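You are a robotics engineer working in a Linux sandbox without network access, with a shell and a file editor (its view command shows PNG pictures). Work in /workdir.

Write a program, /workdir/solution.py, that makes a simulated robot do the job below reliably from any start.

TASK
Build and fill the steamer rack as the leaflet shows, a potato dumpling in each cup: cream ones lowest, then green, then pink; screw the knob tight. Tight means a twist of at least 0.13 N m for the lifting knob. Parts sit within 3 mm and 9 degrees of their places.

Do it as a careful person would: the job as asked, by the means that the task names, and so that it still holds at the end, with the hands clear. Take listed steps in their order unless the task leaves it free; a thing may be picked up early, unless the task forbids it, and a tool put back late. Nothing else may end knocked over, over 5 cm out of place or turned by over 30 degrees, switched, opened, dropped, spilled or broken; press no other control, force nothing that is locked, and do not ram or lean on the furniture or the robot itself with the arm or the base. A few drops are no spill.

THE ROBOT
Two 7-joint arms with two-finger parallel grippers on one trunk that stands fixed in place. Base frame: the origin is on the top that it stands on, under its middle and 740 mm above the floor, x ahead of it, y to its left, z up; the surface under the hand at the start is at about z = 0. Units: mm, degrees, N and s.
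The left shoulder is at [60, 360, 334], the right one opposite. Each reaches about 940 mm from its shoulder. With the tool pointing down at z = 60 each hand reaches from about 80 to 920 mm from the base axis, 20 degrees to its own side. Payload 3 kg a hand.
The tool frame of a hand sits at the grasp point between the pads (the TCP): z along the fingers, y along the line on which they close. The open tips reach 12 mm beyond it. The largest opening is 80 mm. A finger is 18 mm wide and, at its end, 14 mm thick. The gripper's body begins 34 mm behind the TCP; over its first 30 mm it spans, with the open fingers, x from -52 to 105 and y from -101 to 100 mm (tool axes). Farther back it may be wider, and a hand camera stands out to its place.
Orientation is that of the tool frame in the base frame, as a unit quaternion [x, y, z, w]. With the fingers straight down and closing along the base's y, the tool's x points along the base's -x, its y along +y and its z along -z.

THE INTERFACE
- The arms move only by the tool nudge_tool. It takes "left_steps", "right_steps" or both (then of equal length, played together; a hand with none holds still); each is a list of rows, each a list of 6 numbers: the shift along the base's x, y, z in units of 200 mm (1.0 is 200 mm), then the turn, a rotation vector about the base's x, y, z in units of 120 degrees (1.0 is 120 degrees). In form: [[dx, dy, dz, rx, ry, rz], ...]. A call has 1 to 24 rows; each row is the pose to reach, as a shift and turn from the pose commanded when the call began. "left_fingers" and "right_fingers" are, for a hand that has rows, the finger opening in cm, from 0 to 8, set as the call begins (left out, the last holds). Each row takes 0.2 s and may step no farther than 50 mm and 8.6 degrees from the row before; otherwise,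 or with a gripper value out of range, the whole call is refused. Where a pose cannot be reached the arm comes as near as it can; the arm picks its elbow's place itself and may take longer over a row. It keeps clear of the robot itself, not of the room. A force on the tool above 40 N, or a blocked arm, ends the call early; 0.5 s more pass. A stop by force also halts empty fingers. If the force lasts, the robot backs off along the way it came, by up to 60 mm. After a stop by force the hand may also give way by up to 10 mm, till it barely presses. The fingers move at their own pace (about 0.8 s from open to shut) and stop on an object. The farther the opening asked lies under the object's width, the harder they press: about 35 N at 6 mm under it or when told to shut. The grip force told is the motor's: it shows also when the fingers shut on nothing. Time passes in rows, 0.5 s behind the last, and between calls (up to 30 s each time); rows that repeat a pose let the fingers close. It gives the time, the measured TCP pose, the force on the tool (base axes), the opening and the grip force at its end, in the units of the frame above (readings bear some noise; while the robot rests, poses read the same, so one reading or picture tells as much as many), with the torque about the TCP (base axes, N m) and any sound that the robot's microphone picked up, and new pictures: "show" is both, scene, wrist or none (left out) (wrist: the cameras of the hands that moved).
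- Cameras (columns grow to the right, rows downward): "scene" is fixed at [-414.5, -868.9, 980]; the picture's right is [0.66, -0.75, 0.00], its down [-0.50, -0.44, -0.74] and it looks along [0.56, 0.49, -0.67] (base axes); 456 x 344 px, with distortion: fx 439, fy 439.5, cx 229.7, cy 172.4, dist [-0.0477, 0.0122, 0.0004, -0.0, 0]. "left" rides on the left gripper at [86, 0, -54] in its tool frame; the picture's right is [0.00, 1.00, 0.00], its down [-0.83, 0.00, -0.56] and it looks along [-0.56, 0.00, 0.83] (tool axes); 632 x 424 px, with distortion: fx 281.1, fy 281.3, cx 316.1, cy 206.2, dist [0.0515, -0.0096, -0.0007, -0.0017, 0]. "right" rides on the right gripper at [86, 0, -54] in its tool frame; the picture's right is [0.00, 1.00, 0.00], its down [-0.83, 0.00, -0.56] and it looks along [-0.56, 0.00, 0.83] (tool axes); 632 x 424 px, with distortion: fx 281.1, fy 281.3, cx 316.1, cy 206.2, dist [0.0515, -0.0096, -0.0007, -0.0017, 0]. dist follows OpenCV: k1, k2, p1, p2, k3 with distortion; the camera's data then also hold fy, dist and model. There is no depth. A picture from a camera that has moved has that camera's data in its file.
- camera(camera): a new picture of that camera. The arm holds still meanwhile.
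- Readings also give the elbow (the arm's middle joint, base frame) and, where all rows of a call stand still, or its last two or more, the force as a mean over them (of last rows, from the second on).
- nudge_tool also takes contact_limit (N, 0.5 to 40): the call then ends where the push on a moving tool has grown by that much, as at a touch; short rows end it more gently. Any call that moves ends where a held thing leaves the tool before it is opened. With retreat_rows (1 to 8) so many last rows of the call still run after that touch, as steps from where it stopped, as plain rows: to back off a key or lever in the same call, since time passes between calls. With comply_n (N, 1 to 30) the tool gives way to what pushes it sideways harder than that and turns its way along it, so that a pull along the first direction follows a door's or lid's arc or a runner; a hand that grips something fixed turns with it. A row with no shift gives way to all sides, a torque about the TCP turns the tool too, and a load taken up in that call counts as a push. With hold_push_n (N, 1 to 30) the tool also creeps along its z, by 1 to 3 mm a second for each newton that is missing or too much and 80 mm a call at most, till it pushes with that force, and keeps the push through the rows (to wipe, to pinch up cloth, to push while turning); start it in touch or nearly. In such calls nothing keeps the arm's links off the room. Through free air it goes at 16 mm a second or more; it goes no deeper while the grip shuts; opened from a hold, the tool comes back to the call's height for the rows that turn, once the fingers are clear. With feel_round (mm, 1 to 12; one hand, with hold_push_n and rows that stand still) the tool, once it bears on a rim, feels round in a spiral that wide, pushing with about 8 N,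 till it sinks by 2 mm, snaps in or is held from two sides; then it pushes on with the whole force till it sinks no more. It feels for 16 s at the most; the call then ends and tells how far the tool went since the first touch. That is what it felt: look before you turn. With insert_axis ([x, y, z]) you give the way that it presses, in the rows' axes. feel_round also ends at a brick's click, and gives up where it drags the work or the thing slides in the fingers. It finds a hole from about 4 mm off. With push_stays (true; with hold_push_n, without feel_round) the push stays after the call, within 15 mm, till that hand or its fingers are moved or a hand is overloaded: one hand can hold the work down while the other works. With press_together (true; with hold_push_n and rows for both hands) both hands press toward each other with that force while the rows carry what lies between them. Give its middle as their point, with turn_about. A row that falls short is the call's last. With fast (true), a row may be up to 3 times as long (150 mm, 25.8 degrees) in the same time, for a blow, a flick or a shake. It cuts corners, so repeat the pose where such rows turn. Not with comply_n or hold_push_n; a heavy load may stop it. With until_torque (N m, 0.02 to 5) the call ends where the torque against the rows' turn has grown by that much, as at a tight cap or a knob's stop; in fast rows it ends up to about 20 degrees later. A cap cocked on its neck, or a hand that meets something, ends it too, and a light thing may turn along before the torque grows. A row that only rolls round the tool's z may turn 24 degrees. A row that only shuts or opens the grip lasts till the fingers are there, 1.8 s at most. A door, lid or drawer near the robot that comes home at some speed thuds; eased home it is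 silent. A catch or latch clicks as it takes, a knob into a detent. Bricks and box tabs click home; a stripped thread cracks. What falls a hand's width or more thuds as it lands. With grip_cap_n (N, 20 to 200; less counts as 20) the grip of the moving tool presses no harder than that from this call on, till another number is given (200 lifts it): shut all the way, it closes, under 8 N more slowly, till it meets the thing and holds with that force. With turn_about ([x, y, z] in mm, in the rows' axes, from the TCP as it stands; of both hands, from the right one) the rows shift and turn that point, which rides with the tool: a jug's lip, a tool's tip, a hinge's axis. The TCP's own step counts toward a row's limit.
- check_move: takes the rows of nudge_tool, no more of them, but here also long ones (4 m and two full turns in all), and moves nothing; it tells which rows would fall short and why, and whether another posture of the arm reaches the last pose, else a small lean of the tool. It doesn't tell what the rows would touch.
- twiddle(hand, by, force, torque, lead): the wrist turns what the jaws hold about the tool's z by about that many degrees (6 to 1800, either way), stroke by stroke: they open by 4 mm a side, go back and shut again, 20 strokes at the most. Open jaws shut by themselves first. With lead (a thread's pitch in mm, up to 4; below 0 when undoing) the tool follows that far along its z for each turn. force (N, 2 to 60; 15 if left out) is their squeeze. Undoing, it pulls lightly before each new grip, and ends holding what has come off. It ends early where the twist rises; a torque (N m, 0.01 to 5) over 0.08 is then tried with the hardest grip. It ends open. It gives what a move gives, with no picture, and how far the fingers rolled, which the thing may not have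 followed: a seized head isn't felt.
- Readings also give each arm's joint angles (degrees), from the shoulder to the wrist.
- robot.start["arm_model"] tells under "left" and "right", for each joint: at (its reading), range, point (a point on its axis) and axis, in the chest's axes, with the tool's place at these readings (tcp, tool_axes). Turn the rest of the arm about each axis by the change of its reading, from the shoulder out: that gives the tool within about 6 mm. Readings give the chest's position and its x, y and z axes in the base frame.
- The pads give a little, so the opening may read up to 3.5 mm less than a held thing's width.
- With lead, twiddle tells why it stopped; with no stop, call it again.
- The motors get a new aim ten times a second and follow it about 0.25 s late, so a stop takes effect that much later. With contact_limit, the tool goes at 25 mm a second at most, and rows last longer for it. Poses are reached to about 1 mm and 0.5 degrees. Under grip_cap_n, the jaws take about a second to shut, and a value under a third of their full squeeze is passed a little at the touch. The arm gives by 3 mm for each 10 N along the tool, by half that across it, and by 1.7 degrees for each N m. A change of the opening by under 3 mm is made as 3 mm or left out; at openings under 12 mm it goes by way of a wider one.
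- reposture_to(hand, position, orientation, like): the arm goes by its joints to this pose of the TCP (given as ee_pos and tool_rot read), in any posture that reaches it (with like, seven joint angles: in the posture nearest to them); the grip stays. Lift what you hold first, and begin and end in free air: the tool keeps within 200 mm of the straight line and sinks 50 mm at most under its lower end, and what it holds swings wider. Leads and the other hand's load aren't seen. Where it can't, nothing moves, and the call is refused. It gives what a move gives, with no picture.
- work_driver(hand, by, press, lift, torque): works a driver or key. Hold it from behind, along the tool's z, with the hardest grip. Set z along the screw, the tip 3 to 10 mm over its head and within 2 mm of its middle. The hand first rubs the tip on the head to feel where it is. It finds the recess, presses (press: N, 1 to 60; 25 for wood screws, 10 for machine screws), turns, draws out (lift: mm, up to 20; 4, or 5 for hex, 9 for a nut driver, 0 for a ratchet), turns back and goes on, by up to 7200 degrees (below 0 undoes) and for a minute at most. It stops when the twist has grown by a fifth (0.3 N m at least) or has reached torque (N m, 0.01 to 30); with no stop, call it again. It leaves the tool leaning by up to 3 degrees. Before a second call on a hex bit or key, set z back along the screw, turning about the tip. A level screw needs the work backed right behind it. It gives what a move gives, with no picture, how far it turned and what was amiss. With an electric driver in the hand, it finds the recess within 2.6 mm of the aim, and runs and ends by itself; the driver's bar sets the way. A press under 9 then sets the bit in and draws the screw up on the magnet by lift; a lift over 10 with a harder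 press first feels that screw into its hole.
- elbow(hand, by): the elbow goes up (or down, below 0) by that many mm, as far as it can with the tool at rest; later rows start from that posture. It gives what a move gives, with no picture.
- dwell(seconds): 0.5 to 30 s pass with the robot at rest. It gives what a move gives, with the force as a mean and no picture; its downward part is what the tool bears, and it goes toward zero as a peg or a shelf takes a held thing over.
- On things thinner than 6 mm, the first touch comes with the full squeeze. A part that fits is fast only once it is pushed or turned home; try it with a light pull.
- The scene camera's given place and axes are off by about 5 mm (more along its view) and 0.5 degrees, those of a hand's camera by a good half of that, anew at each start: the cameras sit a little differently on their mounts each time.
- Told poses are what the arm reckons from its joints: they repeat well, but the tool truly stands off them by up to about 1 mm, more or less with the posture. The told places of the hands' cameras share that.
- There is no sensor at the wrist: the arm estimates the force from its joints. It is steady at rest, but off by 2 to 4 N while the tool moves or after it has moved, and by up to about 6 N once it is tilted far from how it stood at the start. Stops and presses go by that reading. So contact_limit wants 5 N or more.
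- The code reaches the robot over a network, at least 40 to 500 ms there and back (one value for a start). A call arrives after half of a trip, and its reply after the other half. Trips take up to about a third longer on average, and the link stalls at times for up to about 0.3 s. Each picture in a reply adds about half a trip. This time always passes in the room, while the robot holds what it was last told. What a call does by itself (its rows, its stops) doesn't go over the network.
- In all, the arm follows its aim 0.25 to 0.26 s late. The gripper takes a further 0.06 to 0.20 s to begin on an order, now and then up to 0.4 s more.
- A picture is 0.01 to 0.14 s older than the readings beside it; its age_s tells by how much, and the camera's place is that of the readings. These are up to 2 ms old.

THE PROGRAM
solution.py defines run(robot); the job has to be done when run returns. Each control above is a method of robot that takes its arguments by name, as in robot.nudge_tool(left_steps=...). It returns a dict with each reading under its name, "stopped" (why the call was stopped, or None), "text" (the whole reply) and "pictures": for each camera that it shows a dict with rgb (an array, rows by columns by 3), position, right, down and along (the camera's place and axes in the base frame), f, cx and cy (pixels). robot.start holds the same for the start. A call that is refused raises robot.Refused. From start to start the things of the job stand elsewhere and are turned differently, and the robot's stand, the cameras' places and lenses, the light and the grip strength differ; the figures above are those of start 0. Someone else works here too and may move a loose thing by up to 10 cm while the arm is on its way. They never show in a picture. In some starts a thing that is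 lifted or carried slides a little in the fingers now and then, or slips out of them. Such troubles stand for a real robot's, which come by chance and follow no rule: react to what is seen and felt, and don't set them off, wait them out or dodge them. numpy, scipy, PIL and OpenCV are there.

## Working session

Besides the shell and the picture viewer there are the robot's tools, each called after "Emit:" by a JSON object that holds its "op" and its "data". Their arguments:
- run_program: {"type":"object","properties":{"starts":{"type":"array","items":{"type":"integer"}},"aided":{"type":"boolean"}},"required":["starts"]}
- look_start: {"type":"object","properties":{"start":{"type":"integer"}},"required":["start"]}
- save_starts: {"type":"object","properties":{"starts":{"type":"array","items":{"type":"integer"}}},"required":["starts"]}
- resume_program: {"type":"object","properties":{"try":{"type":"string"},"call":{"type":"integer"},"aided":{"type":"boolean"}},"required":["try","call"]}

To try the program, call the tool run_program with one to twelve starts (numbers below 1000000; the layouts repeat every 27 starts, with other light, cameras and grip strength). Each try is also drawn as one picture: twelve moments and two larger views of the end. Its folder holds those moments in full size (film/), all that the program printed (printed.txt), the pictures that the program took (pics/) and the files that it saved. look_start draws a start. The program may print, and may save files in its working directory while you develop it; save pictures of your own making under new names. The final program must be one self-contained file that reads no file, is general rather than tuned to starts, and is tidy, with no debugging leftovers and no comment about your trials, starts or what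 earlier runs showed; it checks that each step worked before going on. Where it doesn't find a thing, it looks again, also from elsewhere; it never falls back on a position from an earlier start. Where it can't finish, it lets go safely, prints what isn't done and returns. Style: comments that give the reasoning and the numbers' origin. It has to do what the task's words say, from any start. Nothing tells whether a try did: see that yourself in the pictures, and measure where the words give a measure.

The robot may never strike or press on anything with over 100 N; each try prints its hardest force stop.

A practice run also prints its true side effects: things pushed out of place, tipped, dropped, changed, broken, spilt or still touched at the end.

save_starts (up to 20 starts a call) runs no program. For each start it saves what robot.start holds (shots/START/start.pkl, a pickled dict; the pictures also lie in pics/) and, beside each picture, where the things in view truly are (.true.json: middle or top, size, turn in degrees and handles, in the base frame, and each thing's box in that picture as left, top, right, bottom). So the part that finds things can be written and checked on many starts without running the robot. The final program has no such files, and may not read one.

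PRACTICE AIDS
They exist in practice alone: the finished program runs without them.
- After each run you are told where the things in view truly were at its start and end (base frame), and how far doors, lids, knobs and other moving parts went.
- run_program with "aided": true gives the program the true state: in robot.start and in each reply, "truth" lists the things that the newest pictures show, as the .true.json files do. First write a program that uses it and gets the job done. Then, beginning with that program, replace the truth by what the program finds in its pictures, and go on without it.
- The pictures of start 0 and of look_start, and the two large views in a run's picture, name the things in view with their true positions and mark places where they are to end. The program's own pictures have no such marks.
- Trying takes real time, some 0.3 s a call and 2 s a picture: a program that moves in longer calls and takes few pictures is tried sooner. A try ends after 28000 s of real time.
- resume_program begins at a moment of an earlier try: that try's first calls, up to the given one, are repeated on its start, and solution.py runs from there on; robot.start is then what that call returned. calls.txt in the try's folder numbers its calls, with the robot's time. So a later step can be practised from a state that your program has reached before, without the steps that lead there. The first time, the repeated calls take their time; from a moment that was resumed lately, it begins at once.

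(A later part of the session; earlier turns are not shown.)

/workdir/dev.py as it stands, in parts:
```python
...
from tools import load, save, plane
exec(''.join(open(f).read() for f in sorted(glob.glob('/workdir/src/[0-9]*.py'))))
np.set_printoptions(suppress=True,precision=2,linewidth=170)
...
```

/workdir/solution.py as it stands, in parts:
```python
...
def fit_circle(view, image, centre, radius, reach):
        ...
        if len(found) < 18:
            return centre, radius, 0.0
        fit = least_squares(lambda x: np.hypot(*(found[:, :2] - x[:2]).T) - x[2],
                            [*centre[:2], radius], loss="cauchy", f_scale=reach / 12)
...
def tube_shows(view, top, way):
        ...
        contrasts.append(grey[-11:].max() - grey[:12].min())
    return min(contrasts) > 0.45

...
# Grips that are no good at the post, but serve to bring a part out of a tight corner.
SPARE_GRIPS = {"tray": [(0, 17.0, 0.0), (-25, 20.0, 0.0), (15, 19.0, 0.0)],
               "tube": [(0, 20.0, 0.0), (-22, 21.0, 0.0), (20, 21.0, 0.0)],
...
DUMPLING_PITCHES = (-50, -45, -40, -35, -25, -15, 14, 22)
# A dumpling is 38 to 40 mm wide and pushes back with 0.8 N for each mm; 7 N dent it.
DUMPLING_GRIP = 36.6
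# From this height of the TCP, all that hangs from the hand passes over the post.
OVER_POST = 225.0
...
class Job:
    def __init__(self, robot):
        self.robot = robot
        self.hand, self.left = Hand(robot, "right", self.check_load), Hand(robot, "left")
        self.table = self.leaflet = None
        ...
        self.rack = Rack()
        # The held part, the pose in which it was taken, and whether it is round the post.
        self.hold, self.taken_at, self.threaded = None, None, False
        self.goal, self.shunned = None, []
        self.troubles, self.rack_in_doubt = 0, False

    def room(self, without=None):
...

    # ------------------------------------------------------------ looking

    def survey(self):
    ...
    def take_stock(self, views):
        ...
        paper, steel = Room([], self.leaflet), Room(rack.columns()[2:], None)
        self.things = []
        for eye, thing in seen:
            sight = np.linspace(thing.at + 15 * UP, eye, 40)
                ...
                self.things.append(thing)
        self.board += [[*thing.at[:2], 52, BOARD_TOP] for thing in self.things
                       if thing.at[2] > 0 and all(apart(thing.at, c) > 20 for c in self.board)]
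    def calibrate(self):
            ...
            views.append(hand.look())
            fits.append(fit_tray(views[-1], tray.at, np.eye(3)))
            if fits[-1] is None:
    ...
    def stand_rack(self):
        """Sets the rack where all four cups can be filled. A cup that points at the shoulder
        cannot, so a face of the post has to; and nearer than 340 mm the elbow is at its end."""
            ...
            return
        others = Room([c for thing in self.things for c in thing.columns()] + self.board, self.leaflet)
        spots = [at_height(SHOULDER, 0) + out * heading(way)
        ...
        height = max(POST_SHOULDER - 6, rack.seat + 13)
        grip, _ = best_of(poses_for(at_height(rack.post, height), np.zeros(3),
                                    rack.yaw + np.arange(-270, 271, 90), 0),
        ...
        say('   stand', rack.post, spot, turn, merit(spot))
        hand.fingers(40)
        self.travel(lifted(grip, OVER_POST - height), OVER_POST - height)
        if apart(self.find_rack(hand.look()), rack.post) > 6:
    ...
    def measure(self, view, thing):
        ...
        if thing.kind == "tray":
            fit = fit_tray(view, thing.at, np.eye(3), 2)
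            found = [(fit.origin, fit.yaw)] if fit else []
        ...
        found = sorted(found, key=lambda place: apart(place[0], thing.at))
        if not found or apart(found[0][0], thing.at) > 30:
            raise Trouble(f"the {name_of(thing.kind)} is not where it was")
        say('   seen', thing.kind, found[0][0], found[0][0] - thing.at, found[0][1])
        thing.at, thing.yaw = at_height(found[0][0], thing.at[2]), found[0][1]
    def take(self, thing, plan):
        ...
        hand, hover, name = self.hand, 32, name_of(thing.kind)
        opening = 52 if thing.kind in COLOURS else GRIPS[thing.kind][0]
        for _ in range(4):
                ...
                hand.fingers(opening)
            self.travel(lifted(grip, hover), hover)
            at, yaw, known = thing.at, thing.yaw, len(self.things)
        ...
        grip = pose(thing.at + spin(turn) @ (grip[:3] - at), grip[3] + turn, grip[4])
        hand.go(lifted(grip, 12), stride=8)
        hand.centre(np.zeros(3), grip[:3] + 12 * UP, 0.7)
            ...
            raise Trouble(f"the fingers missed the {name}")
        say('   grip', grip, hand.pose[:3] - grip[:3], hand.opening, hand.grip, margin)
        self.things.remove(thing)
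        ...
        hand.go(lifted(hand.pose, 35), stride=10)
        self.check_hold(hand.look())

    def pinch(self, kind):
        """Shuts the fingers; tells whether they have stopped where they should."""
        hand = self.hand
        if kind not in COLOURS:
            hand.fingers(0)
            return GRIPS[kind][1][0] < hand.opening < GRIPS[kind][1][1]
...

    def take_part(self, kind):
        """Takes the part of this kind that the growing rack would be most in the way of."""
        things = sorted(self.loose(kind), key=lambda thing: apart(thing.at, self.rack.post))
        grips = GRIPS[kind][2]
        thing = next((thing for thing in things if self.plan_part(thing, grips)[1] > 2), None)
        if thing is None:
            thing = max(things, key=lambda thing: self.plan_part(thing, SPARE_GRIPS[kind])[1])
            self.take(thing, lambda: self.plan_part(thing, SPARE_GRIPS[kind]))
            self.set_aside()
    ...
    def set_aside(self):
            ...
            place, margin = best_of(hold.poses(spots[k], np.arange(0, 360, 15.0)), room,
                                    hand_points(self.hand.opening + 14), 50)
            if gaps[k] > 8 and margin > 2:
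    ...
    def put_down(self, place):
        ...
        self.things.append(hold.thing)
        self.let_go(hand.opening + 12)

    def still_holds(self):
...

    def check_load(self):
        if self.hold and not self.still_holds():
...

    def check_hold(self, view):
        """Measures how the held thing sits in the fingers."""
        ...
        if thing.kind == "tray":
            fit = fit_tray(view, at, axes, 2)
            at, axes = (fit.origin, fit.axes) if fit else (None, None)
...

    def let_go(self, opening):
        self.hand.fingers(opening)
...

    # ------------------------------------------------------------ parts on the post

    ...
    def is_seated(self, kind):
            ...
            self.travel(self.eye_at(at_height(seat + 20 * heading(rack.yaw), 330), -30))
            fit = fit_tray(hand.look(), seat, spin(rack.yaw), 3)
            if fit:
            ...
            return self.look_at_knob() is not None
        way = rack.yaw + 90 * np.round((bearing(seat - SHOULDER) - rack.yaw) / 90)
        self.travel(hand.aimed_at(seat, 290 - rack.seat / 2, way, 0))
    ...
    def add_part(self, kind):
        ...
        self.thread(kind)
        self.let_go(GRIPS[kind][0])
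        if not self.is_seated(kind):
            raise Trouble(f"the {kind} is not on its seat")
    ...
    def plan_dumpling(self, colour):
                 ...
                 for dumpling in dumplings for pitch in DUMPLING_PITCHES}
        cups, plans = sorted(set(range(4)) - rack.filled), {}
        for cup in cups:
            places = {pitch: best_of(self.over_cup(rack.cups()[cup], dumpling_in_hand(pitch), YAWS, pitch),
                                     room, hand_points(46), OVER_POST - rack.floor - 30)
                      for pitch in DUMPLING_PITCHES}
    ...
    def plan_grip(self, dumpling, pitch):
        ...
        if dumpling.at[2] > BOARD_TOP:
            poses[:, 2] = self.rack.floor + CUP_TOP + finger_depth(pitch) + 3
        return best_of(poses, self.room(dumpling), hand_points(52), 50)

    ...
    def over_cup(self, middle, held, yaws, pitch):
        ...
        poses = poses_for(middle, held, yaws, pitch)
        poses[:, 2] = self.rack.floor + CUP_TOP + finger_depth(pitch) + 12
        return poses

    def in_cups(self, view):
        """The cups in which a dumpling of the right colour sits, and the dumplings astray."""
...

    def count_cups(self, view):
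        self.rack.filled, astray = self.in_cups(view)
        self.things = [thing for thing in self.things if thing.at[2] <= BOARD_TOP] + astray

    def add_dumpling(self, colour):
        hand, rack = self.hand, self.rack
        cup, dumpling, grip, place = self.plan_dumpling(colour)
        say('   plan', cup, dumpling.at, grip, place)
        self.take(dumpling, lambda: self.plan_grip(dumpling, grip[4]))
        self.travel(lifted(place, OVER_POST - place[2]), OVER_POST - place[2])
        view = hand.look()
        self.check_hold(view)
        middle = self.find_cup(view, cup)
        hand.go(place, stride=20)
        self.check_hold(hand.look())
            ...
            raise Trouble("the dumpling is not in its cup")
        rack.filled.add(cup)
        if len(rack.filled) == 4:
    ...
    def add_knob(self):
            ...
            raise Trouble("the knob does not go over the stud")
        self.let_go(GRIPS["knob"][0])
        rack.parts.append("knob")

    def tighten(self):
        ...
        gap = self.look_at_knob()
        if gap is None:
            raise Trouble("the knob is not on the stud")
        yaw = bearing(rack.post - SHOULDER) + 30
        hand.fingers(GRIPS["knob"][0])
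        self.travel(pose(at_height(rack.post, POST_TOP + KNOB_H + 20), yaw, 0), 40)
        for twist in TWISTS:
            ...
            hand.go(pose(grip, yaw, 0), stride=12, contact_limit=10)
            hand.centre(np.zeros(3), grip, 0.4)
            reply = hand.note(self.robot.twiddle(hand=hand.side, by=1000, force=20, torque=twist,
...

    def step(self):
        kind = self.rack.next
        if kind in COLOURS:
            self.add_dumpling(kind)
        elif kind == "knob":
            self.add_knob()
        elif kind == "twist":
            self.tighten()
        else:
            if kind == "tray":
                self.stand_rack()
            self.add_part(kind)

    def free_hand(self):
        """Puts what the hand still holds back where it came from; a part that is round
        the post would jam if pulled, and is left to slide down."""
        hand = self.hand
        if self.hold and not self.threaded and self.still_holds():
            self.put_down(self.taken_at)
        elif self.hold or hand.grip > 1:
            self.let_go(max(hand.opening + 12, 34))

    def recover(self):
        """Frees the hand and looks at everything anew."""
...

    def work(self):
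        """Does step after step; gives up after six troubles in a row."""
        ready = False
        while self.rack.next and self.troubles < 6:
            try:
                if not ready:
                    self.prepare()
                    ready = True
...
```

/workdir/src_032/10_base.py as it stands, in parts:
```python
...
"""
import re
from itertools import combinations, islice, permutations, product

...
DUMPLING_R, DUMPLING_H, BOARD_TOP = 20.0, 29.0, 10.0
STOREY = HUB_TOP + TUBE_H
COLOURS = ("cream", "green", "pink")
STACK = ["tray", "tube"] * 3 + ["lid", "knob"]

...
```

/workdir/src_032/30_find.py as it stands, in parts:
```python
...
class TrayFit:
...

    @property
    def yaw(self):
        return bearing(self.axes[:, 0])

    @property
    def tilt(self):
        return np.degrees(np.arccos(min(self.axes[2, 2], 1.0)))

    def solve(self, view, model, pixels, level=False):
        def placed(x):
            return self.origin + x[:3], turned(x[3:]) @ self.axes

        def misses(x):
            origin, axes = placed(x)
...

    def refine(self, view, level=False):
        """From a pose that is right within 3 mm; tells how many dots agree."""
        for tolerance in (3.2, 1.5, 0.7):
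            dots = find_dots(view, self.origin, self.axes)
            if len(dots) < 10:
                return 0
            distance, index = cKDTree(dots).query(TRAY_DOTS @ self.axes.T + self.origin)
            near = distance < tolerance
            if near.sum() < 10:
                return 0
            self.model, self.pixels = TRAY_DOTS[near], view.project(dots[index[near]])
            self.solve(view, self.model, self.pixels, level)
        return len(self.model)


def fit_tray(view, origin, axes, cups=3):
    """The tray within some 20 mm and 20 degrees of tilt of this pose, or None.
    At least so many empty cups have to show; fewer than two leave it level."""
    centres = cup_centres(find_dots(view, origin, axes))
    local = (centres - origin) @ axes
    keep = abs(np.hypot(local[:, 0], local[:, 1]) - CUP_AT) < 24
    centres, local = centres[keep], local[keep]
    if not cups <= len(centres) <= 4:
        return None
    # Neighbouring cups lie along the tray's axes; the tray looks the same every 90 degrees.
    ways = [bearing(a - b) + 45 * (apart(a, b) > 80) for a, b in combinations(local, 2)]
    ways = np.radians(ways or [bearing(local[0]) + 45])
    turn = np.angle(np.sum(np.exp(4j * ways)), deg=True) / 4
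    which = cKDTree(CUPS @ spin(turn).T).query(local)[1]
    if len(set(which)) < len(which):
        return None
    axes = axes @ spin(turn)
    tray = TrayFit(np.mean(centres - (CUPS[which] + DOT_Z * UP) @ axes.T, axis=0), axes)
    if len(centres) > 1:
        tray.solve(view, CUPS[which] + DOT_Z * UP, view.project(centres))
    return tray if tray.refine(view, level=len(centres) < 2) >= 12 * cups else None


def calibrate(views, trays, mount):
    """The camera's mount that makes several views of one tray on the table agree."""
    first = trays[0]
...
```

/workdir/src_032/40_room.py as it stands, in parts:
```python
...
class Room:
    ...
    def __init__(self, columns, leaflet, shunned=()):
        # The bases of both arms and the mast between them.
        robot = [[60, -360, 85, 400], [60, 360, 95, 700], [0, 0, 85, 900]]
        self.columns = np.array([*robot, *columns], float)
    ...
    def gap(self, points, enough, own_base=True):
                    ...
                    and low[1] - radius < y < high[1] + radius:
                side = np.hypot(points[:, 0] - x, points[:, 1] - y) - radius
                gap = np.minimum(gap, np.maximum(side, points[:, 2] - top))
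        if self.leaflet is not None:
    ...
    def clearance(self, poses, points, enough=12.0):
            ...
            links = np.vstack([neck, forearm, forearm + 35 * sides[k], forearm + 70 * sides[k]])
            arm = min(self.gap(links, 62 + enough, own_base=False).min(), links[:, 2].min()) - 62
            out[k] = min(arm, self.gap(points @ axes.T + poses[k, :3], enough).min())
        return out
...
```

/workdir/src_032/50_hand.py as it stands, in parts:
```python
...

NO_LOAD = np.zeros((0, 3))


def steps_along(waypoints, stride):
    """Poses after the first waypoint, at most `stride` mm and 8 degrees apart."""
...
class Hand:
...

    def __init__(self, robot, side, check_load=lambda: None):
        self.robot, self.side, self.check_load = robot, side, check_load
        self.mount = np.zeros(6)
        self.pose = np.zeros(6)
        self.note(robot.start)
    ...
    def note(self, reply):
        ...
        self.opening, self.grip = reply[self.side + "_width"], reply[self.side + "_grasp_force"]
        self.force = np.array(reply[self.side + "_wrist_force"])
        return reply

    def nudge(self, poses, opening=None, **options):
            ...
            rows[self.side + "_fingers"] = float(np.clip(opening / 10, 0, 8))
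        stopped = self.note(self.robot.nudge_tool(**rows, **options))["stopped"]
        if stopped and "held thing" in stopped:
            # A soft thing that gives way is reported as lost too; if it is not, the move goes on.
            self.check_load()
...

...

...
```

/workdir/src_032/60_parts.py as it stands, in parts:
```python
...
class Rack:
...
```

```bash
cd /workdir
python - <<'E'
import re
def sub(path, old, new, count=1):
    s=open(path).read()
    assert s.count(old)>=1, (path, old)
    assert count!=1 or s.count(old)==1, (path, old, s.count(old))
    open(path,'w').write(s.replace(old,new))
R='src/40_room.py'
sub(R,'''        # The bases of both arms and the mast between them.
        robot = [[60, -360, 85, 400], [60, 360, 95, 700], [0, 0, 85, 900]]''','''        # The bases of both arms, and the foot and the pole of the mast between them.
        robot = [[60, -360, 85, 400], [60, 360, 95, 700], [0, 0, 85, 125], [-10, 0, 30, 900]]''')
sub(R,'''                side = np.hypot(points[:, 0] - x, points[:, 1] - y) - radius
                gap = np.minimum(gap, np.maximum(side, points[:, 2] - top))''','''                side, over = np.hypot(points[:, 0] - x, points[:, 1] - y) - radius, points[:, 2] - top
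                gap = np.minimum(gap, np.where((side > 0) & (over > 0), np.hypot(side, over),
                                               np.maximum(side, over)))''')
sub(R,'''            arm = min(self.gap(links, 62 + enough, own_base=False).min(), links[:, 2].min()) - 62
            out[k] = min(arm, self.gap(points @ axes.T + poses[k, :3], enough).min())''','''            # Where the wrist is sideways is less sure than where the hand is, so its gap counts less.
            arm = (self.gap(links, 62 + 4 * enough, own_base=False).min() - 62) / 4
            out[k] = min(arm, links[:, 2].min() - 62,
                         self.gap(points @ axes.T + poses[k, :3], enough).min())''')
H='src/50_hand.py'
sub(H,'''    def __init__(self, robot, side, check_load=lambda: None):
        self.robot, self.side, self.check_load = robot, side, check_load
        self.mount = np.zeros(6)
''','''    def __init__(self, robot, side):
        self.robot, self.side = robot, side
        # Corrections to what the robot tells: the camera's place, and the point of the tool's
        # frame at which the calibrated camera sees the pads meet.
        self.mount, self.between_pads = np.zeros(6), np.zeros(3)
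''')
sub(H,'''        self.force = np.array(reply[self.side + "_wrist_force"])
''','''        self.force = np.array(reply[self.side + "_wrist_force"])
        self.elbow, self.joints = reply[self.side + "_elbow"], reply[self.side + "_joint angles"]
''')
sub(H,'''        stopped = self.note(self.robot.nudge_tool(**rows, **options))["stopped"]
        if stopped and "held thing" in stopped:
            # A soft thing that gives way is reported as lost too; if it is not, the move goes on.
            self.check_load()
            rest = np.array(poses)[max(int(re.search(r"row (\\d+)", stopped)[1]) - 2, 0):]
            return self.follow(rest, **options)
        return stopped
''','''        reply = self.note(self.robot.nudge_tool(**rows, **options))
        return reply["stopped"] or ("the arm touched something" if "leant" in reply["text"] else None)
''')
s=open(H).read()
a=s.index('    def ways_to(')
s=s[:a]+'''    def raise_elbow(self):
        """The elbow tends to sink sideways, which takes the wrist off the planned way."""
        if posture(self.pose[None])[1][0, 2] - self.elbow[2] > 15:
            self.note(self.robot.elbow(hand=self.side, by=300))

    def unwind(self, room):
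        """The first and third joints can wind up against each other till one meets its limit."""
        if abs(self.joints[2]) > 50:
            self.travel(HOME, room)
            self.note(self.robot.reposture_to(
                hand=self.side, position=HOME[:3].tolist(), like=HOME_JOINTS,
                orientation=Rotation.from_matrix(axes_of(HOME)).as_quat().tolist()))

    def ways_to(self, goal, room, load, margin, spare):
        """Ways to the goal, the lowest first, that keep the hand and its load `margin` clear of
        everything and the joints `spare` degrees off their limits, but for the first stretch
        straight up and the last one straight down."""
        points = np.vstack([hand_points(self.opening), load])

        def is_clear(poses):
            # Above 42 mm they also miss a loose thing that has been moved unseen.
            lowest = poses[:, 2] + (axes_of(poses)[:, 2] @ points.T).min(1)
            clear = (lowest >= 42) & (posture(poses)[0] >= spare)
            clear[clear] = room.clearance(poses[clear], points, margin + 1) >= margin
            return clear

        def clear_above(q):
            poses = (lifted(q, dz) for dz in range(0, 300, 10))
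            return next((above for above in poses if is_clear(above[None])[0]), None)

        def raised(q, z, out):
            return pose(at_height(q, z) + out * heading(bearing(q[:3] - SHOULDER)), *q[3:])

        first, last = clear_above(self.pose), clear_above(goal)
        if first is None or last is None:
            return
        # A bulge keeps the elbow off its limits: outward near the shoulder, inward far from it.
        bulges = [(0, 0, 0)] + [(a * size, size, b * size) for size in (70, -70, 140, -140)
                                for a, b in ((0, 0), (1, 0), (0, 1))]
        for top, outs in product(np.arange(max(first[2], last[2]), 520, 30), bulges):
            way = [first, *(raised(q, top, out)
                            for q, out in zip((first, (first + last) / 2, last), outs)), last]
            steps = steps_along(way, 20)
            if is_clear(steps[::4]).all() and is_clear(steps).all():
                yield way

    def travel(self, goal, room, load=NO_LOAD, onward=0.0):
        """Goes to the goal by a way that also lets it go `onward` straight down from there."""
        self.raise_elbow()
        for margin, spare in ((15, 5), (10, 3), (6, 0.6), (3, 0.6)):
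            for way in islice(self.ways_to(goal, room, load, margin, spare), 6):
                if self.reaches(way + [lifted(goal, -onward)]):
                    for leg in (way, [goal]) if way[-1][2] > goal[2] else (way,):
                        self.go(*leg, stride=28.0 if len(load) else 45.0)
                        self.raise_elbow()
                    return
        raise Trouble("there is no clear way")
'''
s=s.replace('''NO_LOAD = np.zeros((0, 3))
''','''NO_LOAD = np.zeros((0, 3))
# A pose high above everything, and the joint angles with which the arm stands there at ease.
HOME, HOME_JOINTS = pose([450, -330, 400], 20, -20), [5, -10, 0, 130, 0, 80, 0]
''')
open(H,'w').write(s)
sub('src/10_base.py','import re\n','')

F='src/30_find.py'
s=open(F).read()
a=s.index('    def refine(self, view, level=False):'); b=s.index('def calibrate(')
s=s[:a]+'''    def refine(self, view, level=False):
        """From a pose that is right within 3 mm; tells how many dots agree."""
        for tolerance in (3.2, 1.5, 0.7):
            dots = find_dots(view, self.origin, self.axes)
            if len(dots) < 10:
                return 0
            distance, index = cKDTree(dots).query(TRAY_DOTS @ self.axes.T + self.origin)
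            near = distance < tolerance
            if near.sum() < 10:
                return 0
            self.model, self.pixels = TRAY_DOTS[near], view.project(dots[index[near]])
            self.solve(view, self.model, self.pixels, level)
            # The 17 dots of one cup are too close together to tell the tilt.
            level = near.sum() < 22
        return len(self.model)


def fit_tray(view, origin, axes, least=24):
    """The tray within some 20 mm and 20 degrees of tilt of this pose, or None.
    One empty cup has to show whole, and at least so many dots in all."""
    dots = find_dots(view, origin, axes)
    centres = cup_centres(dots)
    local = (centres - origin) @ axes
    keep = abs(np.hypot(local[:, 0], local[:, 1]) - CUP_AT) < 24
    centres, local = centres[keep], local[keep]
    if not 1 <= len(centres) <= 4:
        return None
    # A cup's four inner dots lie along the tray's axes; the tray looks the same every 90 degrees.
    inner = dots[cKDTree(dots).query(centres, 5)[1][:, 1:]] - centres[:, None]
    turn = np.angle(np.exp(4j * np.radians(bearing(inner @ axes))).sum(), deg=True) / 4
    which = cKDTree(CUPS @ spin(turn).T).query(local)[1]
    if len(set(which)) < len(which):
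        return None
    axes = axes @ spin(turn)
    tray = TrayFit(np.mean(centres - (CUPS[which] + DOT_Z * UP) @ axes.T, axis=0), axes)
    if len(centres) > 1:
        tray.solve(view, CUPS[which] + DOT_Z * UP, view.project(centres))
    return tray if tray.refine(view, level=len(centres) < 2) >= least else None


def fit_cup(view, middle, yaw):
    """A cup's middle, known within 3.5 mm, from the few dots that show beside a held dumpling;
    the given one if they are too few."""
    model = middle + CUP_DOTS @ spin(yaw).T + DOT_Z * UP
    shifts = (find_dots(view, middle, np.eye(3))[:, None] - model).reshape(-1, 3)
    shifts = shifts[np.linalg.norm(shifts, axis=1) < 3.5]
    agree = max(np.linalg.norm(shifts[:, None] - shifts, axis=2) < 0.6, key=np.sum, default=[])
    say('   low dots', np.sum(agree), shifts[agree].mean(0) if np.sum(agree) else None)
    return middle + shifts[agree].mean(0) if np.sum(agree) >= 3 else middle


'''+s[b:]
open(F,'w').write(s)
P='src/60_parts.py'
sub(P,'''    @property
    def rim(self):
        """Radius and height of the uppermost disc."""
        if "lid" in self.parts:
            return LID_R, COLLAR_TOP + 3 * STOREY + PLATE
        return (TRAY_R, self.floor + PLATE) if self.parts else (FOOT_R, FOOT_RIM)
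''','''    @property
    def rims(self):
        """Radius and height of the disc that is the rack's outline from above, and of the
        next one, which may be on already."""
        rims = {"top": (TRAY_R, self.floor + PLATE) if self.parts else (FOOT_R, FOOT_RIM)}
        return {**rims, "next": (TRAY_R, self.seat + PLATE)} if self.next == "tray" else rims

    def stands_well(self, leeway):
        """Whether all four cups can be filled. A cup that points at the shoulder cannot, so
        a face of the post has to; and nearer than 340 mm the elbow is at its end."""
        return (abs(apart(self.post, SHOULDER) - 380) < 40 * leeway
                and abs(wrap(self.yaw - bearing(self.post - SHOULDER), 90)) < 10 * leeway)
''')
sub(P,'''middle + [*self.rim])''','''middle + [LID_R, LID_RIM])''')
sub('src/10_base.py','''STOREY = HUB_TOP + TUBE_H
''','''STOREY = HUB_TOP + TUBE_H
LID_RIM = COLLAR_TOP + 3 * STOREY + PLATE
''')
E
grep -n "rim\b" src/70_job.py | head
```

```text
28:    fingers have to stay above the cup's rim."""
152:        """The middle of the rack's uppermost rim, in a view from above it."""
153:        found = [at for _, at in find_discs(view, self.table, {"rack": self.rack.rim}, 0.45)
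471:        rim, clearness = fit_rings(view, seat + PLATE * UP, (LID_R,), 3)
472:        say('   lid', rim - seat, clearness)
473:        return clearness > 1.4 and np.linalg.norm(rim - seat - PLATE * UP) < 4
541:        12 mm above its rim."""
622:            middle, _ = fit_rings(hand.look(), at_height(rack.post, rack.rim[1]), (LID_R,), 12)
```

```bash
cd /workdir; cat > ed.py <<'E'
def sub(path, old, new):
    s=open(path).read()
    assert s.count(old)==1, (path, old, s.count(old))
    open(path,'w').write(s.replace(old,new))
def between(path, a, b, new):
    s=open(path).read()
    assert s.count(a)==1, (a, s.count(a))
    i=s.index(a); j=s.index(b,i+1) if b else len(s)
    open(path,'w').write(s[:i]+new+s[j:])
B,V,F,R,H,P,J=['/workdir/src/'+n+'.py' for n in ('10_base','20_view','30_find','40_room','50_hand','60_parts','70_job')]
E
python - <<'E'
from ed import *
sub(P,'''    def stands_well(''','''    def lacks(self, kind):
        """How many things of this kind have yet to go onto the rack."""
        if kind not in COLOURS:
            return STACK.count(kind) - self.parts.count(kind)
        ahead = COLOURS.index(kind) + 1 - self.parts.count("tray")
        return 4 - len(self.filled) if ahead == 0 else 4 * (ahead > 0)

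    def stands_well(''')
sub(J,'''SPARE_GRIPS = {"tray": [(0, 17.0, 0.0), (-25, 20.0, 0.0), (15, 19.0, 0.0)],''','''SPARE_GRIPS = {"tray": [(-35, 21.5, 2.0)],''')
sub(J,'''# A dumpling is 38 to 40 mm wide and pushes back with 0.8 N for each mm; 7 N dent it.
DUMPLING_GRIP = 36.6
''','''# A dumpling is 38 to 40 mm wide and pushes back with 0.8 N for each mm; 7 N dent it. Fingers
# that close on it overshoot, so they are set in free air and slid down over its round sides.
DUMPLING_GRIP, DUMPLING_OPEN = 36.3, 46.0
''')
sub(J,'Hand(robot, "right", self.check_load)','Hand(robot, "right")')
sub(J,'''        # The held part, the pose in which it was taken, and whether it is round the post.
        self.hold, self.taken_at, self.threaded = None, None, False
''','''        # The held part, the pose in which it was taken, and whether it is round the post.
        self.hold, self.taken_at, self.threaded = None, None, False
        # The opening with which the fingers came down, and for which there is room.
        self.wide = self.hand.opening
''')
sub(J,'''        self.things = []
        for eye, thing in seen:''','''        known, self.things = self.things, []
        for eye, thing in seen:''')
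sub(J,'''        self.board += [[''','''        # Where too few of a kind are seen, the hidden ones are taken to be where they were.
        self.things += [thing for thing in known if self.unseen(thing.kind) > 0
                        and all(apart(thing.at, other.at) > 20 for other in self.things)]
        self.board += [[''')
sub(J,'''    # ------------------------------------------------------------ looking
''','''    def unseen(self, kind):
        return self.rack.lacks(kind) - sum(thing.kind == kind for thing in self.things)

    def open_to(self, opening):
        self.wide = opening
        if abs(self.hand.opening - opening) > 3:
            self.hand.fingers(opening)

    def let_go(self):
        self.open_to(self.wide)
        self.hold, self.threaded = None, False

    # ------------------------------------------------------------ looking
''')
sub(J,'fits.append(fit_tray(views[-1], tray.at, np.eye(3)))','fits.append(fit_tray(views[-1], tray.at, np.eye(3), 36))')
sub(J,'find_discs(view, self.table, {"rack": self.rack.rim}, 0.45)','find_discs(view, self.table, self.rack.rims, 0.45)')
between(J,'''        """Sets the rack where all four''','''        others = Room(''','''        """Takes the rack by the top of its post to a free spot where it stands well."""
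        hand, rack = self.hand, self.rack
''')
sub(J,'poses_for(at_height(rack.post, height), np.zeros(3),','poses_for(at_height(rack.post, height), hand.between_pads,')
sub(J,'''        hand.fingers(40)
        self.travel(lifted(grip, OVER_POST - height)''','''        self.open_to(40)
        self.travel(lifted(grip, OVER_POST - height)''')
sub(J,'''        hand.fingers(40)
        self.find_post()''','''        self.let_go()
        self.find_post()''')
sub(J,'fit = fit_tray(view, thing.at, np.eye(3), 2)','fit = fit_tray(view, thing.at, np.eye(3))')
sub(J,'''        if not found or apart(found[0][0], thing.at) > 30:
''','''        if not found or apart(found[0][0], thing.at) > 30:
            self.things.remove(thing)
''')
between(J,'''        opening = 52 if thing.kind in COLOURS''','''            self.travel(lifted(grip, hover), hover)''','''        soft = thing.kind in COLOURS
        self.open_to(DUMPLING_OPEN if soft else GRIPS[thing.kind][0])
        for _ in range(4):
            grip, margin = plan()
            if margin < 1:
                raise Trouble(f"there is no room to take the {name}")
''')
between(J,'''        hand.go(lifted(grip, 12), stride=8)''','''        say('   grip',''','''        if soft:
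            self.set_fingers_for_dumpling()
        hand.go(lifted(grip, 16), stride=5, contact_limit=10)
        hand.centre(hand.between_pads, grip[:3] + 16 * UP, 0.6)
        if hand.feel_down(hand.pose[2] - grip[2], 8) and hand.pose[2] > grip[2] + 3:
            raise Trouble(f"the fingers met something beside the {name}")
        if not soft:
            hand.fingers(0)
            if not GRIPS[thing.kind][1][0] < hand.opening < GRIPS[thing.kind][1][1]:
                raise Trouble(f"the fingers missed the {name}")
''')
sub(J,'''        self.check_hold(hand.look())

    def pinch''','''        self.check_hold(hand.look())
        if thing.kind == "tray":
            # The fingers have centred its hub, and no part is measured more exactly.
            hand.between_pads = np.array([0, np.clip(self.hold.middle[1], -2.5, 2.5), 0])
            say('   bias', hand.between_pads)

    def pinch''')
between(J,'    def pinch(self, kind):','    def take_part(','''    def set_fingers_for_dumpling(self):
        for _ in range(3):
            self.hand.fingers(DUMPLING_GRIP)
            if abs(self.hand.opening - DUMPLING_GRIP) < 0.9:
                return
            say('   loose', self.hand.opening, self.hand.grip)
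            self.hand.fingers(DUMPLING_OPEN)
        raise Trouble("the fingers do not stop at a dumpling's width")

''')
between(J,'''        things = sorted(self.loose(kind)''','''            thing = max(things''','''        things = sorted(self.loose(kind), key=lambda thing: apart(thing.at, self.rack.post))
        grips = GRIPS[kind][2]
        margins = np.array([self.plan_part(thing, grips)[1] for thing in things])
        thing = things[np.argmax(np.minimum(margins, 4))]
        if margins.max() <= 2:
''')
sub(J,'hand_points(self.hand.opening + 14), 50)','hand_points(self.wide), 50)')
sub(J,'        self.let_go(hand.opening + 12)\n','        self.let_go()\n')
between(J,'    def check_load(self):','    def check_hold(','')
sub(J,'fit = fit_tray(view, at, axes, 2)','fit = fit_tray(view, at, axes)')
between(J,'''    def let_go(self, opening):''','''    # ------------------------------------------------------------ parts on the post''','')
sub(J,'fit = fit_tray(hand.look(), seat, spin(rack.yaw), 3)','fit = fit_tray(hand.look(), seat, spin(rack.yaw))')
between(J,'''        way = rack.yaw + 90 * np.round(''','''        rim, clearness = fit_rings(view, seat''','''        looks = [hand.aimed_at(seat, 290 - rack.seat / 2, way, 0)
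                 for way in rack.yaw + np.arange(-180, 271, 90)]
        look, _ = best_of(np.array(looks), self.room(), hand_points(hand.opening), 0, 20)
        self.travel(look)
        view = hand.look()
        if kind == "tube":
            return tube_shows(view, seat + TUBE_H * UP, look[3])
''')
sub(F,'''    return min(contrasts) > 0.45''','''    say('   contrasts', np.array(contrasts), way)
    return min(contrasts) > 0.45''')
sub(J,'        self.let_go(GRIPS[kind][0])\n','        self.let_go()\n')
sub(J,'        self.let_go(GRIPS["knob"][0])\n','        self.let_go()\n')
sub(J,'''        cups, plans = sorted(set(range(4)) - rack.filled), {}
''','''        cups, plans = sorted(set(range(4)) - rack.filled), {}
        cups = [cup for cup in cups if apart(rack.cups()[cup], dumplings[0].at) < 10] or cups
''')
sub(J,'room, hand_points(46), OVER_POST','room, hand_points(DUMPLING_OPEN), OVER_POST')
sub(J,'finger_depth(pitch) + 3\n','finger_depth(pitch) + 1\n')
sub(J,'self.room(dumpling), hand_points(52), 50)','self.room(dumpling), hand_points(DUMPLING_OPEN), 50)')
sub(J,'''                return centre
''','''                return at_height(centre, rack.floor)
''')
between(J,'    def in_cups(self, view):','    def add_dumpling(','''    def count_cups(self, view):
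        """Notes the cups in which a dumpling of the right colour sits, and the dumplings astray."""
        rack = self.rack
        rack.filled, self.things = set(), [t for t in self.things if t.at[2] <= BOARD_TOP]
        for colour, at in find_dumplings(view, self.table, rack.floor + DOT_Z):
            misses = [apart(at, cup) for cup in rack.cups()]
            say('   cup', colour, min(misses)) if min(misses) < 40 else None
            if colour == rack.colour and min(misses) < 4.5:
                rack.filled.add(int(np.argmin(misses)))
            elif colour == rack.colour and apart(at, rack.post) < TRAY_R:
                self.things.append(Thing(colour, at))

''')
between(J,'''        hand.go(place, stride=20)''','''        rack.filled.add(cup)''','''        hand.go(lifted(place, 20), stride=20)
        hand.raise_elbow()
        # With cup and dumpling in one close picture, the camera's errors cancel.
        view = hand.look()
        self.check_hold(view)
        middle = fit_cup(view, middle, rack.yaw + rack.twist)
        place = self.over_cup(middle, self.hold.middle, [place[3]], place[4])[0]
        hand.go(place, stride=7)
        hand.centre(np.zeros(3), place[:3] - 4 * UP, 0.5)
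        hand.shift(np.outer([2, 4, 6, 6, 6], -UP))
        self.let_go()
        hand.go(lifted(hand.pose, 40), stride=15)
        view = hand.look()
        at = fit_dumpling(view, view.tints(self.table), middle + (DOT_Z + DUMPLING_H / 2) * UP, colour)
        say('   placed', None if at is None else spin(place[3]).T @ (at - middle))
        if at is None or apart(at, middle) > 4.5:
            raise Trouble("the dumpling is not in its cup")
        if apart(at, middle) > 2.4 and dumpling.at[2] <= BOARD_TOP:
            # Too near the 3 mm that are allowed: it is taken up and set down once more.
            return self.things.append(Thing(colour, at_height(at, rack.floor + DOT_Z)))
''')
sub(J,'''        if gap is None:
            raise Trouble("the knob is not on the stud")''','''        if gap is None:
            rack.parts.remove("knob")
            raise Trouble("the knob is not on the stud")''')
sub(J,'        hand.fingers(GRIPS["knob"][0])\n','        self.open_to(GRIPS["knob"][0])\n')
sub(J,'at_height(rack.post, rack.rim[1])','at_height(rack.post, LID_RIM)')
sub(J,'hand.centre(np.zeros(3), grip, 0.4)','hand.centre(hand.between_pads, grip, 0.4)')
between(J,'    def step(self):','    def recover(self):','''    def step(self):
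        rack, kind = self.rack, self.rack.next
        self.hand.unwind(self.room())
        if kind == "knob":
            self.add_knob()
        elif kind == "twist":
            self.tighten()
        # Once begun, the rack is moved only if it stands far off or the work does not get on.
        elif kind != "lid" and not rack.stands_well(1.5 if rack.parts and self.troubles < 2 else 1):
            self.stand_rack()
        elif kind in COLOURS:
            self.add_dumpling(kind)
        else:
            self.add_part(kind)

    def free_hand(self):
        """Puts what the hand still holds back where it came from; a part that is round
        the post would jam if pulled, and is left to slide down."""
        if self.hold and not self.threaded and self.still_holds():
            self.put_down(self.taken_at)
        self.let_go()

''')
between(J,'    def work(self):','''            try:
                if not ready''','''    def work(self):
        """Does step after step, 22 if all goes well; gives up after nine troubles in a row."""
        ready = False
        for _ in range(80):
            if self.rack.next is None or self.troubles >= 9:
                return
''')
E
./mk.sh dbg.py; python -m pyflakes solution.py 2>/dev/null | head; ls runs/*/state00.pkl | wc -l
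```

```text
22
```

```bash
cd /workdir; cat > sim.py <<'E'
import sys,time
from dev import *
import builtins
LOG=[]
def say(*a): LOG.append(a)
def mark(j): pass
class Dummy:
    def tints(s,t): return None
class Rob:
    class Refused(Exception): pass
    def twiddle(s,**k): return {"stopped":"twist","fingers rolled":2000,"strokes":1}
class SimHand(Hand):
    def __init__(s,job,tic):
        s.job=job; s.mount,s.between_pads=np.zeros(6),np.zeros(3); s.tool_in_camera=tic; s.pose=pose([400,-550,300],0,0); s.opening=80; s.grip=0; s.force=0; s.side='right'; s.worst=[]; s.rows=0
    def note(s,r): return r
    def nudge(s,poses,opening=None,**o):
        poses=np.array(poses); sp=posture(poses)[0]; s.rows+=len(poses)+5
        if sp.min()<0.3: return "sim: out of reach %.1f %s"%(sp.min(),poses[sp.argmin()].round())
        s.worst.append(sp.min()); s.pose=poses[-1]
        if opening is not None: s.opening=opening if opening else {34:24.4,52:35}.get(s.job.wide,10 if s.pose[2]>150 else 23)
        if s.job.hold and s.job.hold.thing.kind=='knob' and 'contact_limit' in o and 170<s.pose[2]<230: return "force"
    def reaches(s,w): return posture(steps_along([s.pose,*w],20))[0].min()>0.4
    def raise_elbow(s): pass
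    def unwind(s,r): pass
    def look(s): return Dummy()
def fit_post(v,g,s): return at_height(g,0),JOB.rack.yaw
def fit_cup(v,m,y): return m
def fit_dumpling(v,t,g,c): return g
def find_studs(v,g,r): return [g]
def fit_tray(v,o,a,l=0): return TrayFit(o,a)
def tube_shows(*a): return True
def fit_rings(v,c,r,p): return c,2
def knob_gap(v,p): return 0.5
class SimJob(Job):
    def __init__(s,st):
        s.robot=Rob(); s.hand=SimHand(s,st['tic']); s.table,s.leaflet,s.board=st['table'],st['leaflet'],st['board']
        s.things=[Thing(**t) for t in st['things']]; s.rack=Rack(); s.rack.__dict__.update(st['rack'])
        s.hold,s.taken_at,s.threaded,s.wide,s.goal,s.shunned,s.troubles,s.rack_in_doubt=None,None,False,80,None,[],0,False
    def prepare(s): s.survey(); s.find_post()
    def take_stock(s,v): pass
    def find_rack(s,v): return s.rack.post
    def measure(s,v,t): pass
    def check_hold(s,v): pass
    def find_cup(s,v,c): return s.rack.cups()[c]
    def count_cups(s,v): pass
    def still_holds(s): return True
    def recover(s):
        s.rec=True; Job.recover(s); s.rec=False
    def is_seated(s,k): return Job.is_seated(s,k) and not getattr(s,'rec',False)
def layouts():
    out={}
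    for f in sorted(glob.glob('runs/0[23]*/state00.pkl')):
        st=pickle.load(open(f,'rb')); k=int(f.split('start')[1].split('/')[0])%27
        if len(st['things'])==20 and st['leaflet'] is not None and 'twist' in st['rack'] and not st['rack']['parts']: out[k]=st
    return out
def shake(job,rng):
    """someone moves the foot or one thing by up to 10 cm"""
    for _ in range(200):
        d=rng.uniform(30,100)*heading(rng.uniform(0,360)); k=rng.integers(len(job.things)+6)
        if k>=len(job.things):
            p=job.rack.post+d; r=Room([c for t in job.things for c in t.columns()]+job.board,job.leaflet)
            if r.gap(p[None],100)[0]>FOOT_R+3: job.rack.move_to(p,rng.uniform(0,90)); return 'foot',d
        else:
            t=job.things[k]; p=t.at+d; r=job.room(t)
            if t.kind in COLOURS and min(apart(p,c) for c in job.board)>30: continue
            if r.gap((p+UP)[None],100)[0]>SHAPES[t.kind][0][0]+2 or t.kind in COLOURS and all(apart(p,o.at)>42 for o in job.things if o is not t): t.at=p; t.yaw+=rng.uniform(0,90); return t.kind,d
if __name__=='__main__':
    L=layouts(); keys=sorted(L); part,parts,seeds=int(sys.argv[1]),int(sys.argv[2]),[int(a) for a in sys.argv[3:]]
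    for seed in seeds:
        for k in keys[part::parts]:
            JOB=SimJob(L[k]); rng=np.random.default_rng(seed*100+k); LOG.clear(); t=time.time()
            moved=[shake(JOB,rng) for _ in range(2 if seed else 0)]
            JOB.work(); JOB.withdraw()
            m=[a[1].min() for a in LOG if a[0]=='   margins']; g=[a[-1] for a in LOG if a[0]=='   grip']
            print('layout',k,'seed',seed,[(a[0],a[1][:2].round()) for a in moved if a],'next',JOB.rack.next,'min plan %.1f grip %.1f spare %.1f'%(min(m,default=0),min(g,default=0),min(JOB.hand.worst)),'aside',sum(a[0]=='   aside' for a in LOG),'stand',sum(a[0]=='   stand' for a in LOG),'rows',JOB.hand.rows,'cpu',int(time.time()-t),flush=True)
E
export OMP_NUM_THREADS=1 OPENBLAS_NUM_THREADS=1; (timeout 570 python sim.py 0 2 0 > s0.txt 2>&1 &  timeout 570 python sim.py 1 2 0 > s1.txt 2>&1; wait); cat s0.txt s1.txt | cut -c1-200
```

```text
Traceback (most recent call last):
  File "/workdir/sim.py", line 73, in <module>
    JOB.work(); JOB.withdraw()
    ~~~~~~~~^^
  File "<string>", line 1933, in work
  File "/workdir/sim.py", line 39, in prepare
    def prepare(s): s.survey(); s.find_post()
                                ~~~~~~~~~~~^^
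  File "<string>", line 1371, in find_post
  File "<string>", line 730, in fit_post
  File "<string>", line 706, in post_strength
AttributeError: 'Dummy' object has no attribute 'log'
Traceback (most recent call last):
  File "/workdir/sim.py", line 73, in <module>
    JOB.work(); JOB.withdraw()
    ~~~~~~~~^^
  File "<string>", line 1933, in work
  File "/workdir/sim.py", line 39, in prepare
    def prepare(s): s.survey(); s.find_post()
                                ~~~~~~~~~~~^^
  File "<string>", line 1371, in find_post
  File "<string>", line 730, in fit_post
  File "<string>", line 706, in post_strength
AttributeError: 'Dummy' object has no attribute 'log'
```

```bash
cd /workdir; sed -i "s/^from dev import \*/exec(open('dev.py').read())/" sim.py; export OMP_NUM_THREADS=1 OPENBLAS_NUM_THREADS=1; (timeout 570 python sim.py 0 2 0 > s0.txt 2>&1 &  timeout 570 python sim.py 1 2 0 > s1.txt 2>&1; wait); cat s0.txt s1.txt | cut -c1-200
```

```text
layout 0 seed 0 [] next None min plan 6.4 grip 2.3 spare 2.2 aside 0 stand 1 rows 4198 cpu 49
layout 2 seed 0 [] next None min plan 6.3 grip 6.0 spare 5.9 aside 1 stand 1 rows 4265 cpu 50
layout 6 seed 0 [] next None min plan 6.4 grip 2.8 spare 1.6 aside 0 stand 1 rows 4187 cpu 51
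layout 10 seed 0 [] next None min plan 6.4 grip 6.0 spare 5.6 aside 0 stand 1 rows 4103 cpu 48
Looking again: no loose tray is in sight
Looking again: no loose green dumpling is in sight
Looking again: no loose green dumpling is in sight
Looking again: no loose green dumpling is in sight
Looking again: no loose green dumpling is in sight
Looking again: no loose green dumpling is in sight
Looking again: no loose green dumpling is in sight
Looking again: no loose green dumpling is in sight
Looking again: no loose green dumpling is in sight
layout 14 seed 0 [] next green min plan 6.6 grip 6.1 spare 5.8 aside 0 stand 1 rows 3399 cpu 36
Looking again: there is no room to take the knob
Looking again: there is no room to take the knob
Looking again: there is no room to take the knob
Looking again: there is no room to take the knob
Looking again: there is no room to take the knob
Looking again: there is no room to take the knob
Looking again: there is no room to take the knob
Looking again: there is no room to take the knob
Looking again: there is no room to take the knob
layout 1 seed 0 [] next knob min plan 5.7 grip 3.2 spare 2.8 aside 0 stand 1 rows 4980 cpu 50
Looking again: there is no room to take the tube
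Looking again: there is no room to take the tube
Looking again: there is no room to take the tube
Looking again: there is no room to take the tube
Looking again: there is no room to take the tube
Looking again: there is no room to take the tube
Looking again: there is no room to take the tube
Looking again: there is no room to take the tube
Looking again: there is no room to take the tube
layout 3 seed 0 [] next tube min plan 6.6 grip 6.1 spare 5.8 aside 0 stand 1 rows 3753 cpu 39
Looking again: there is no room to take the tube
Looking again: there is no room to take the tube
Looking again: there is no room to take the tube
Looking again: there is no room to take the tube
Looking again: there is no room to take the tube
Looking again: there is no room to take the tube
Looking again: there is no room to take the tube
Looking again: there is no room to take the tube
Looking again: there is no room to take the tube
layout 8 seed 0 [] next tube min plan 6.5 grip 4.8 spare 1.4 aside 0 stand 1 rows 3759 cpu 40
layout 11 seed 0 [] next None min plan 7.3 grip 4.4 spare 3.0 aside 1 stand 1 rows 4290 cpu 49
layout 26 seed 0 [] next None min plan 5.8 grip 5.9 spare 5.7 aside 1 stand 1 rows 4234 cpu 48
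```

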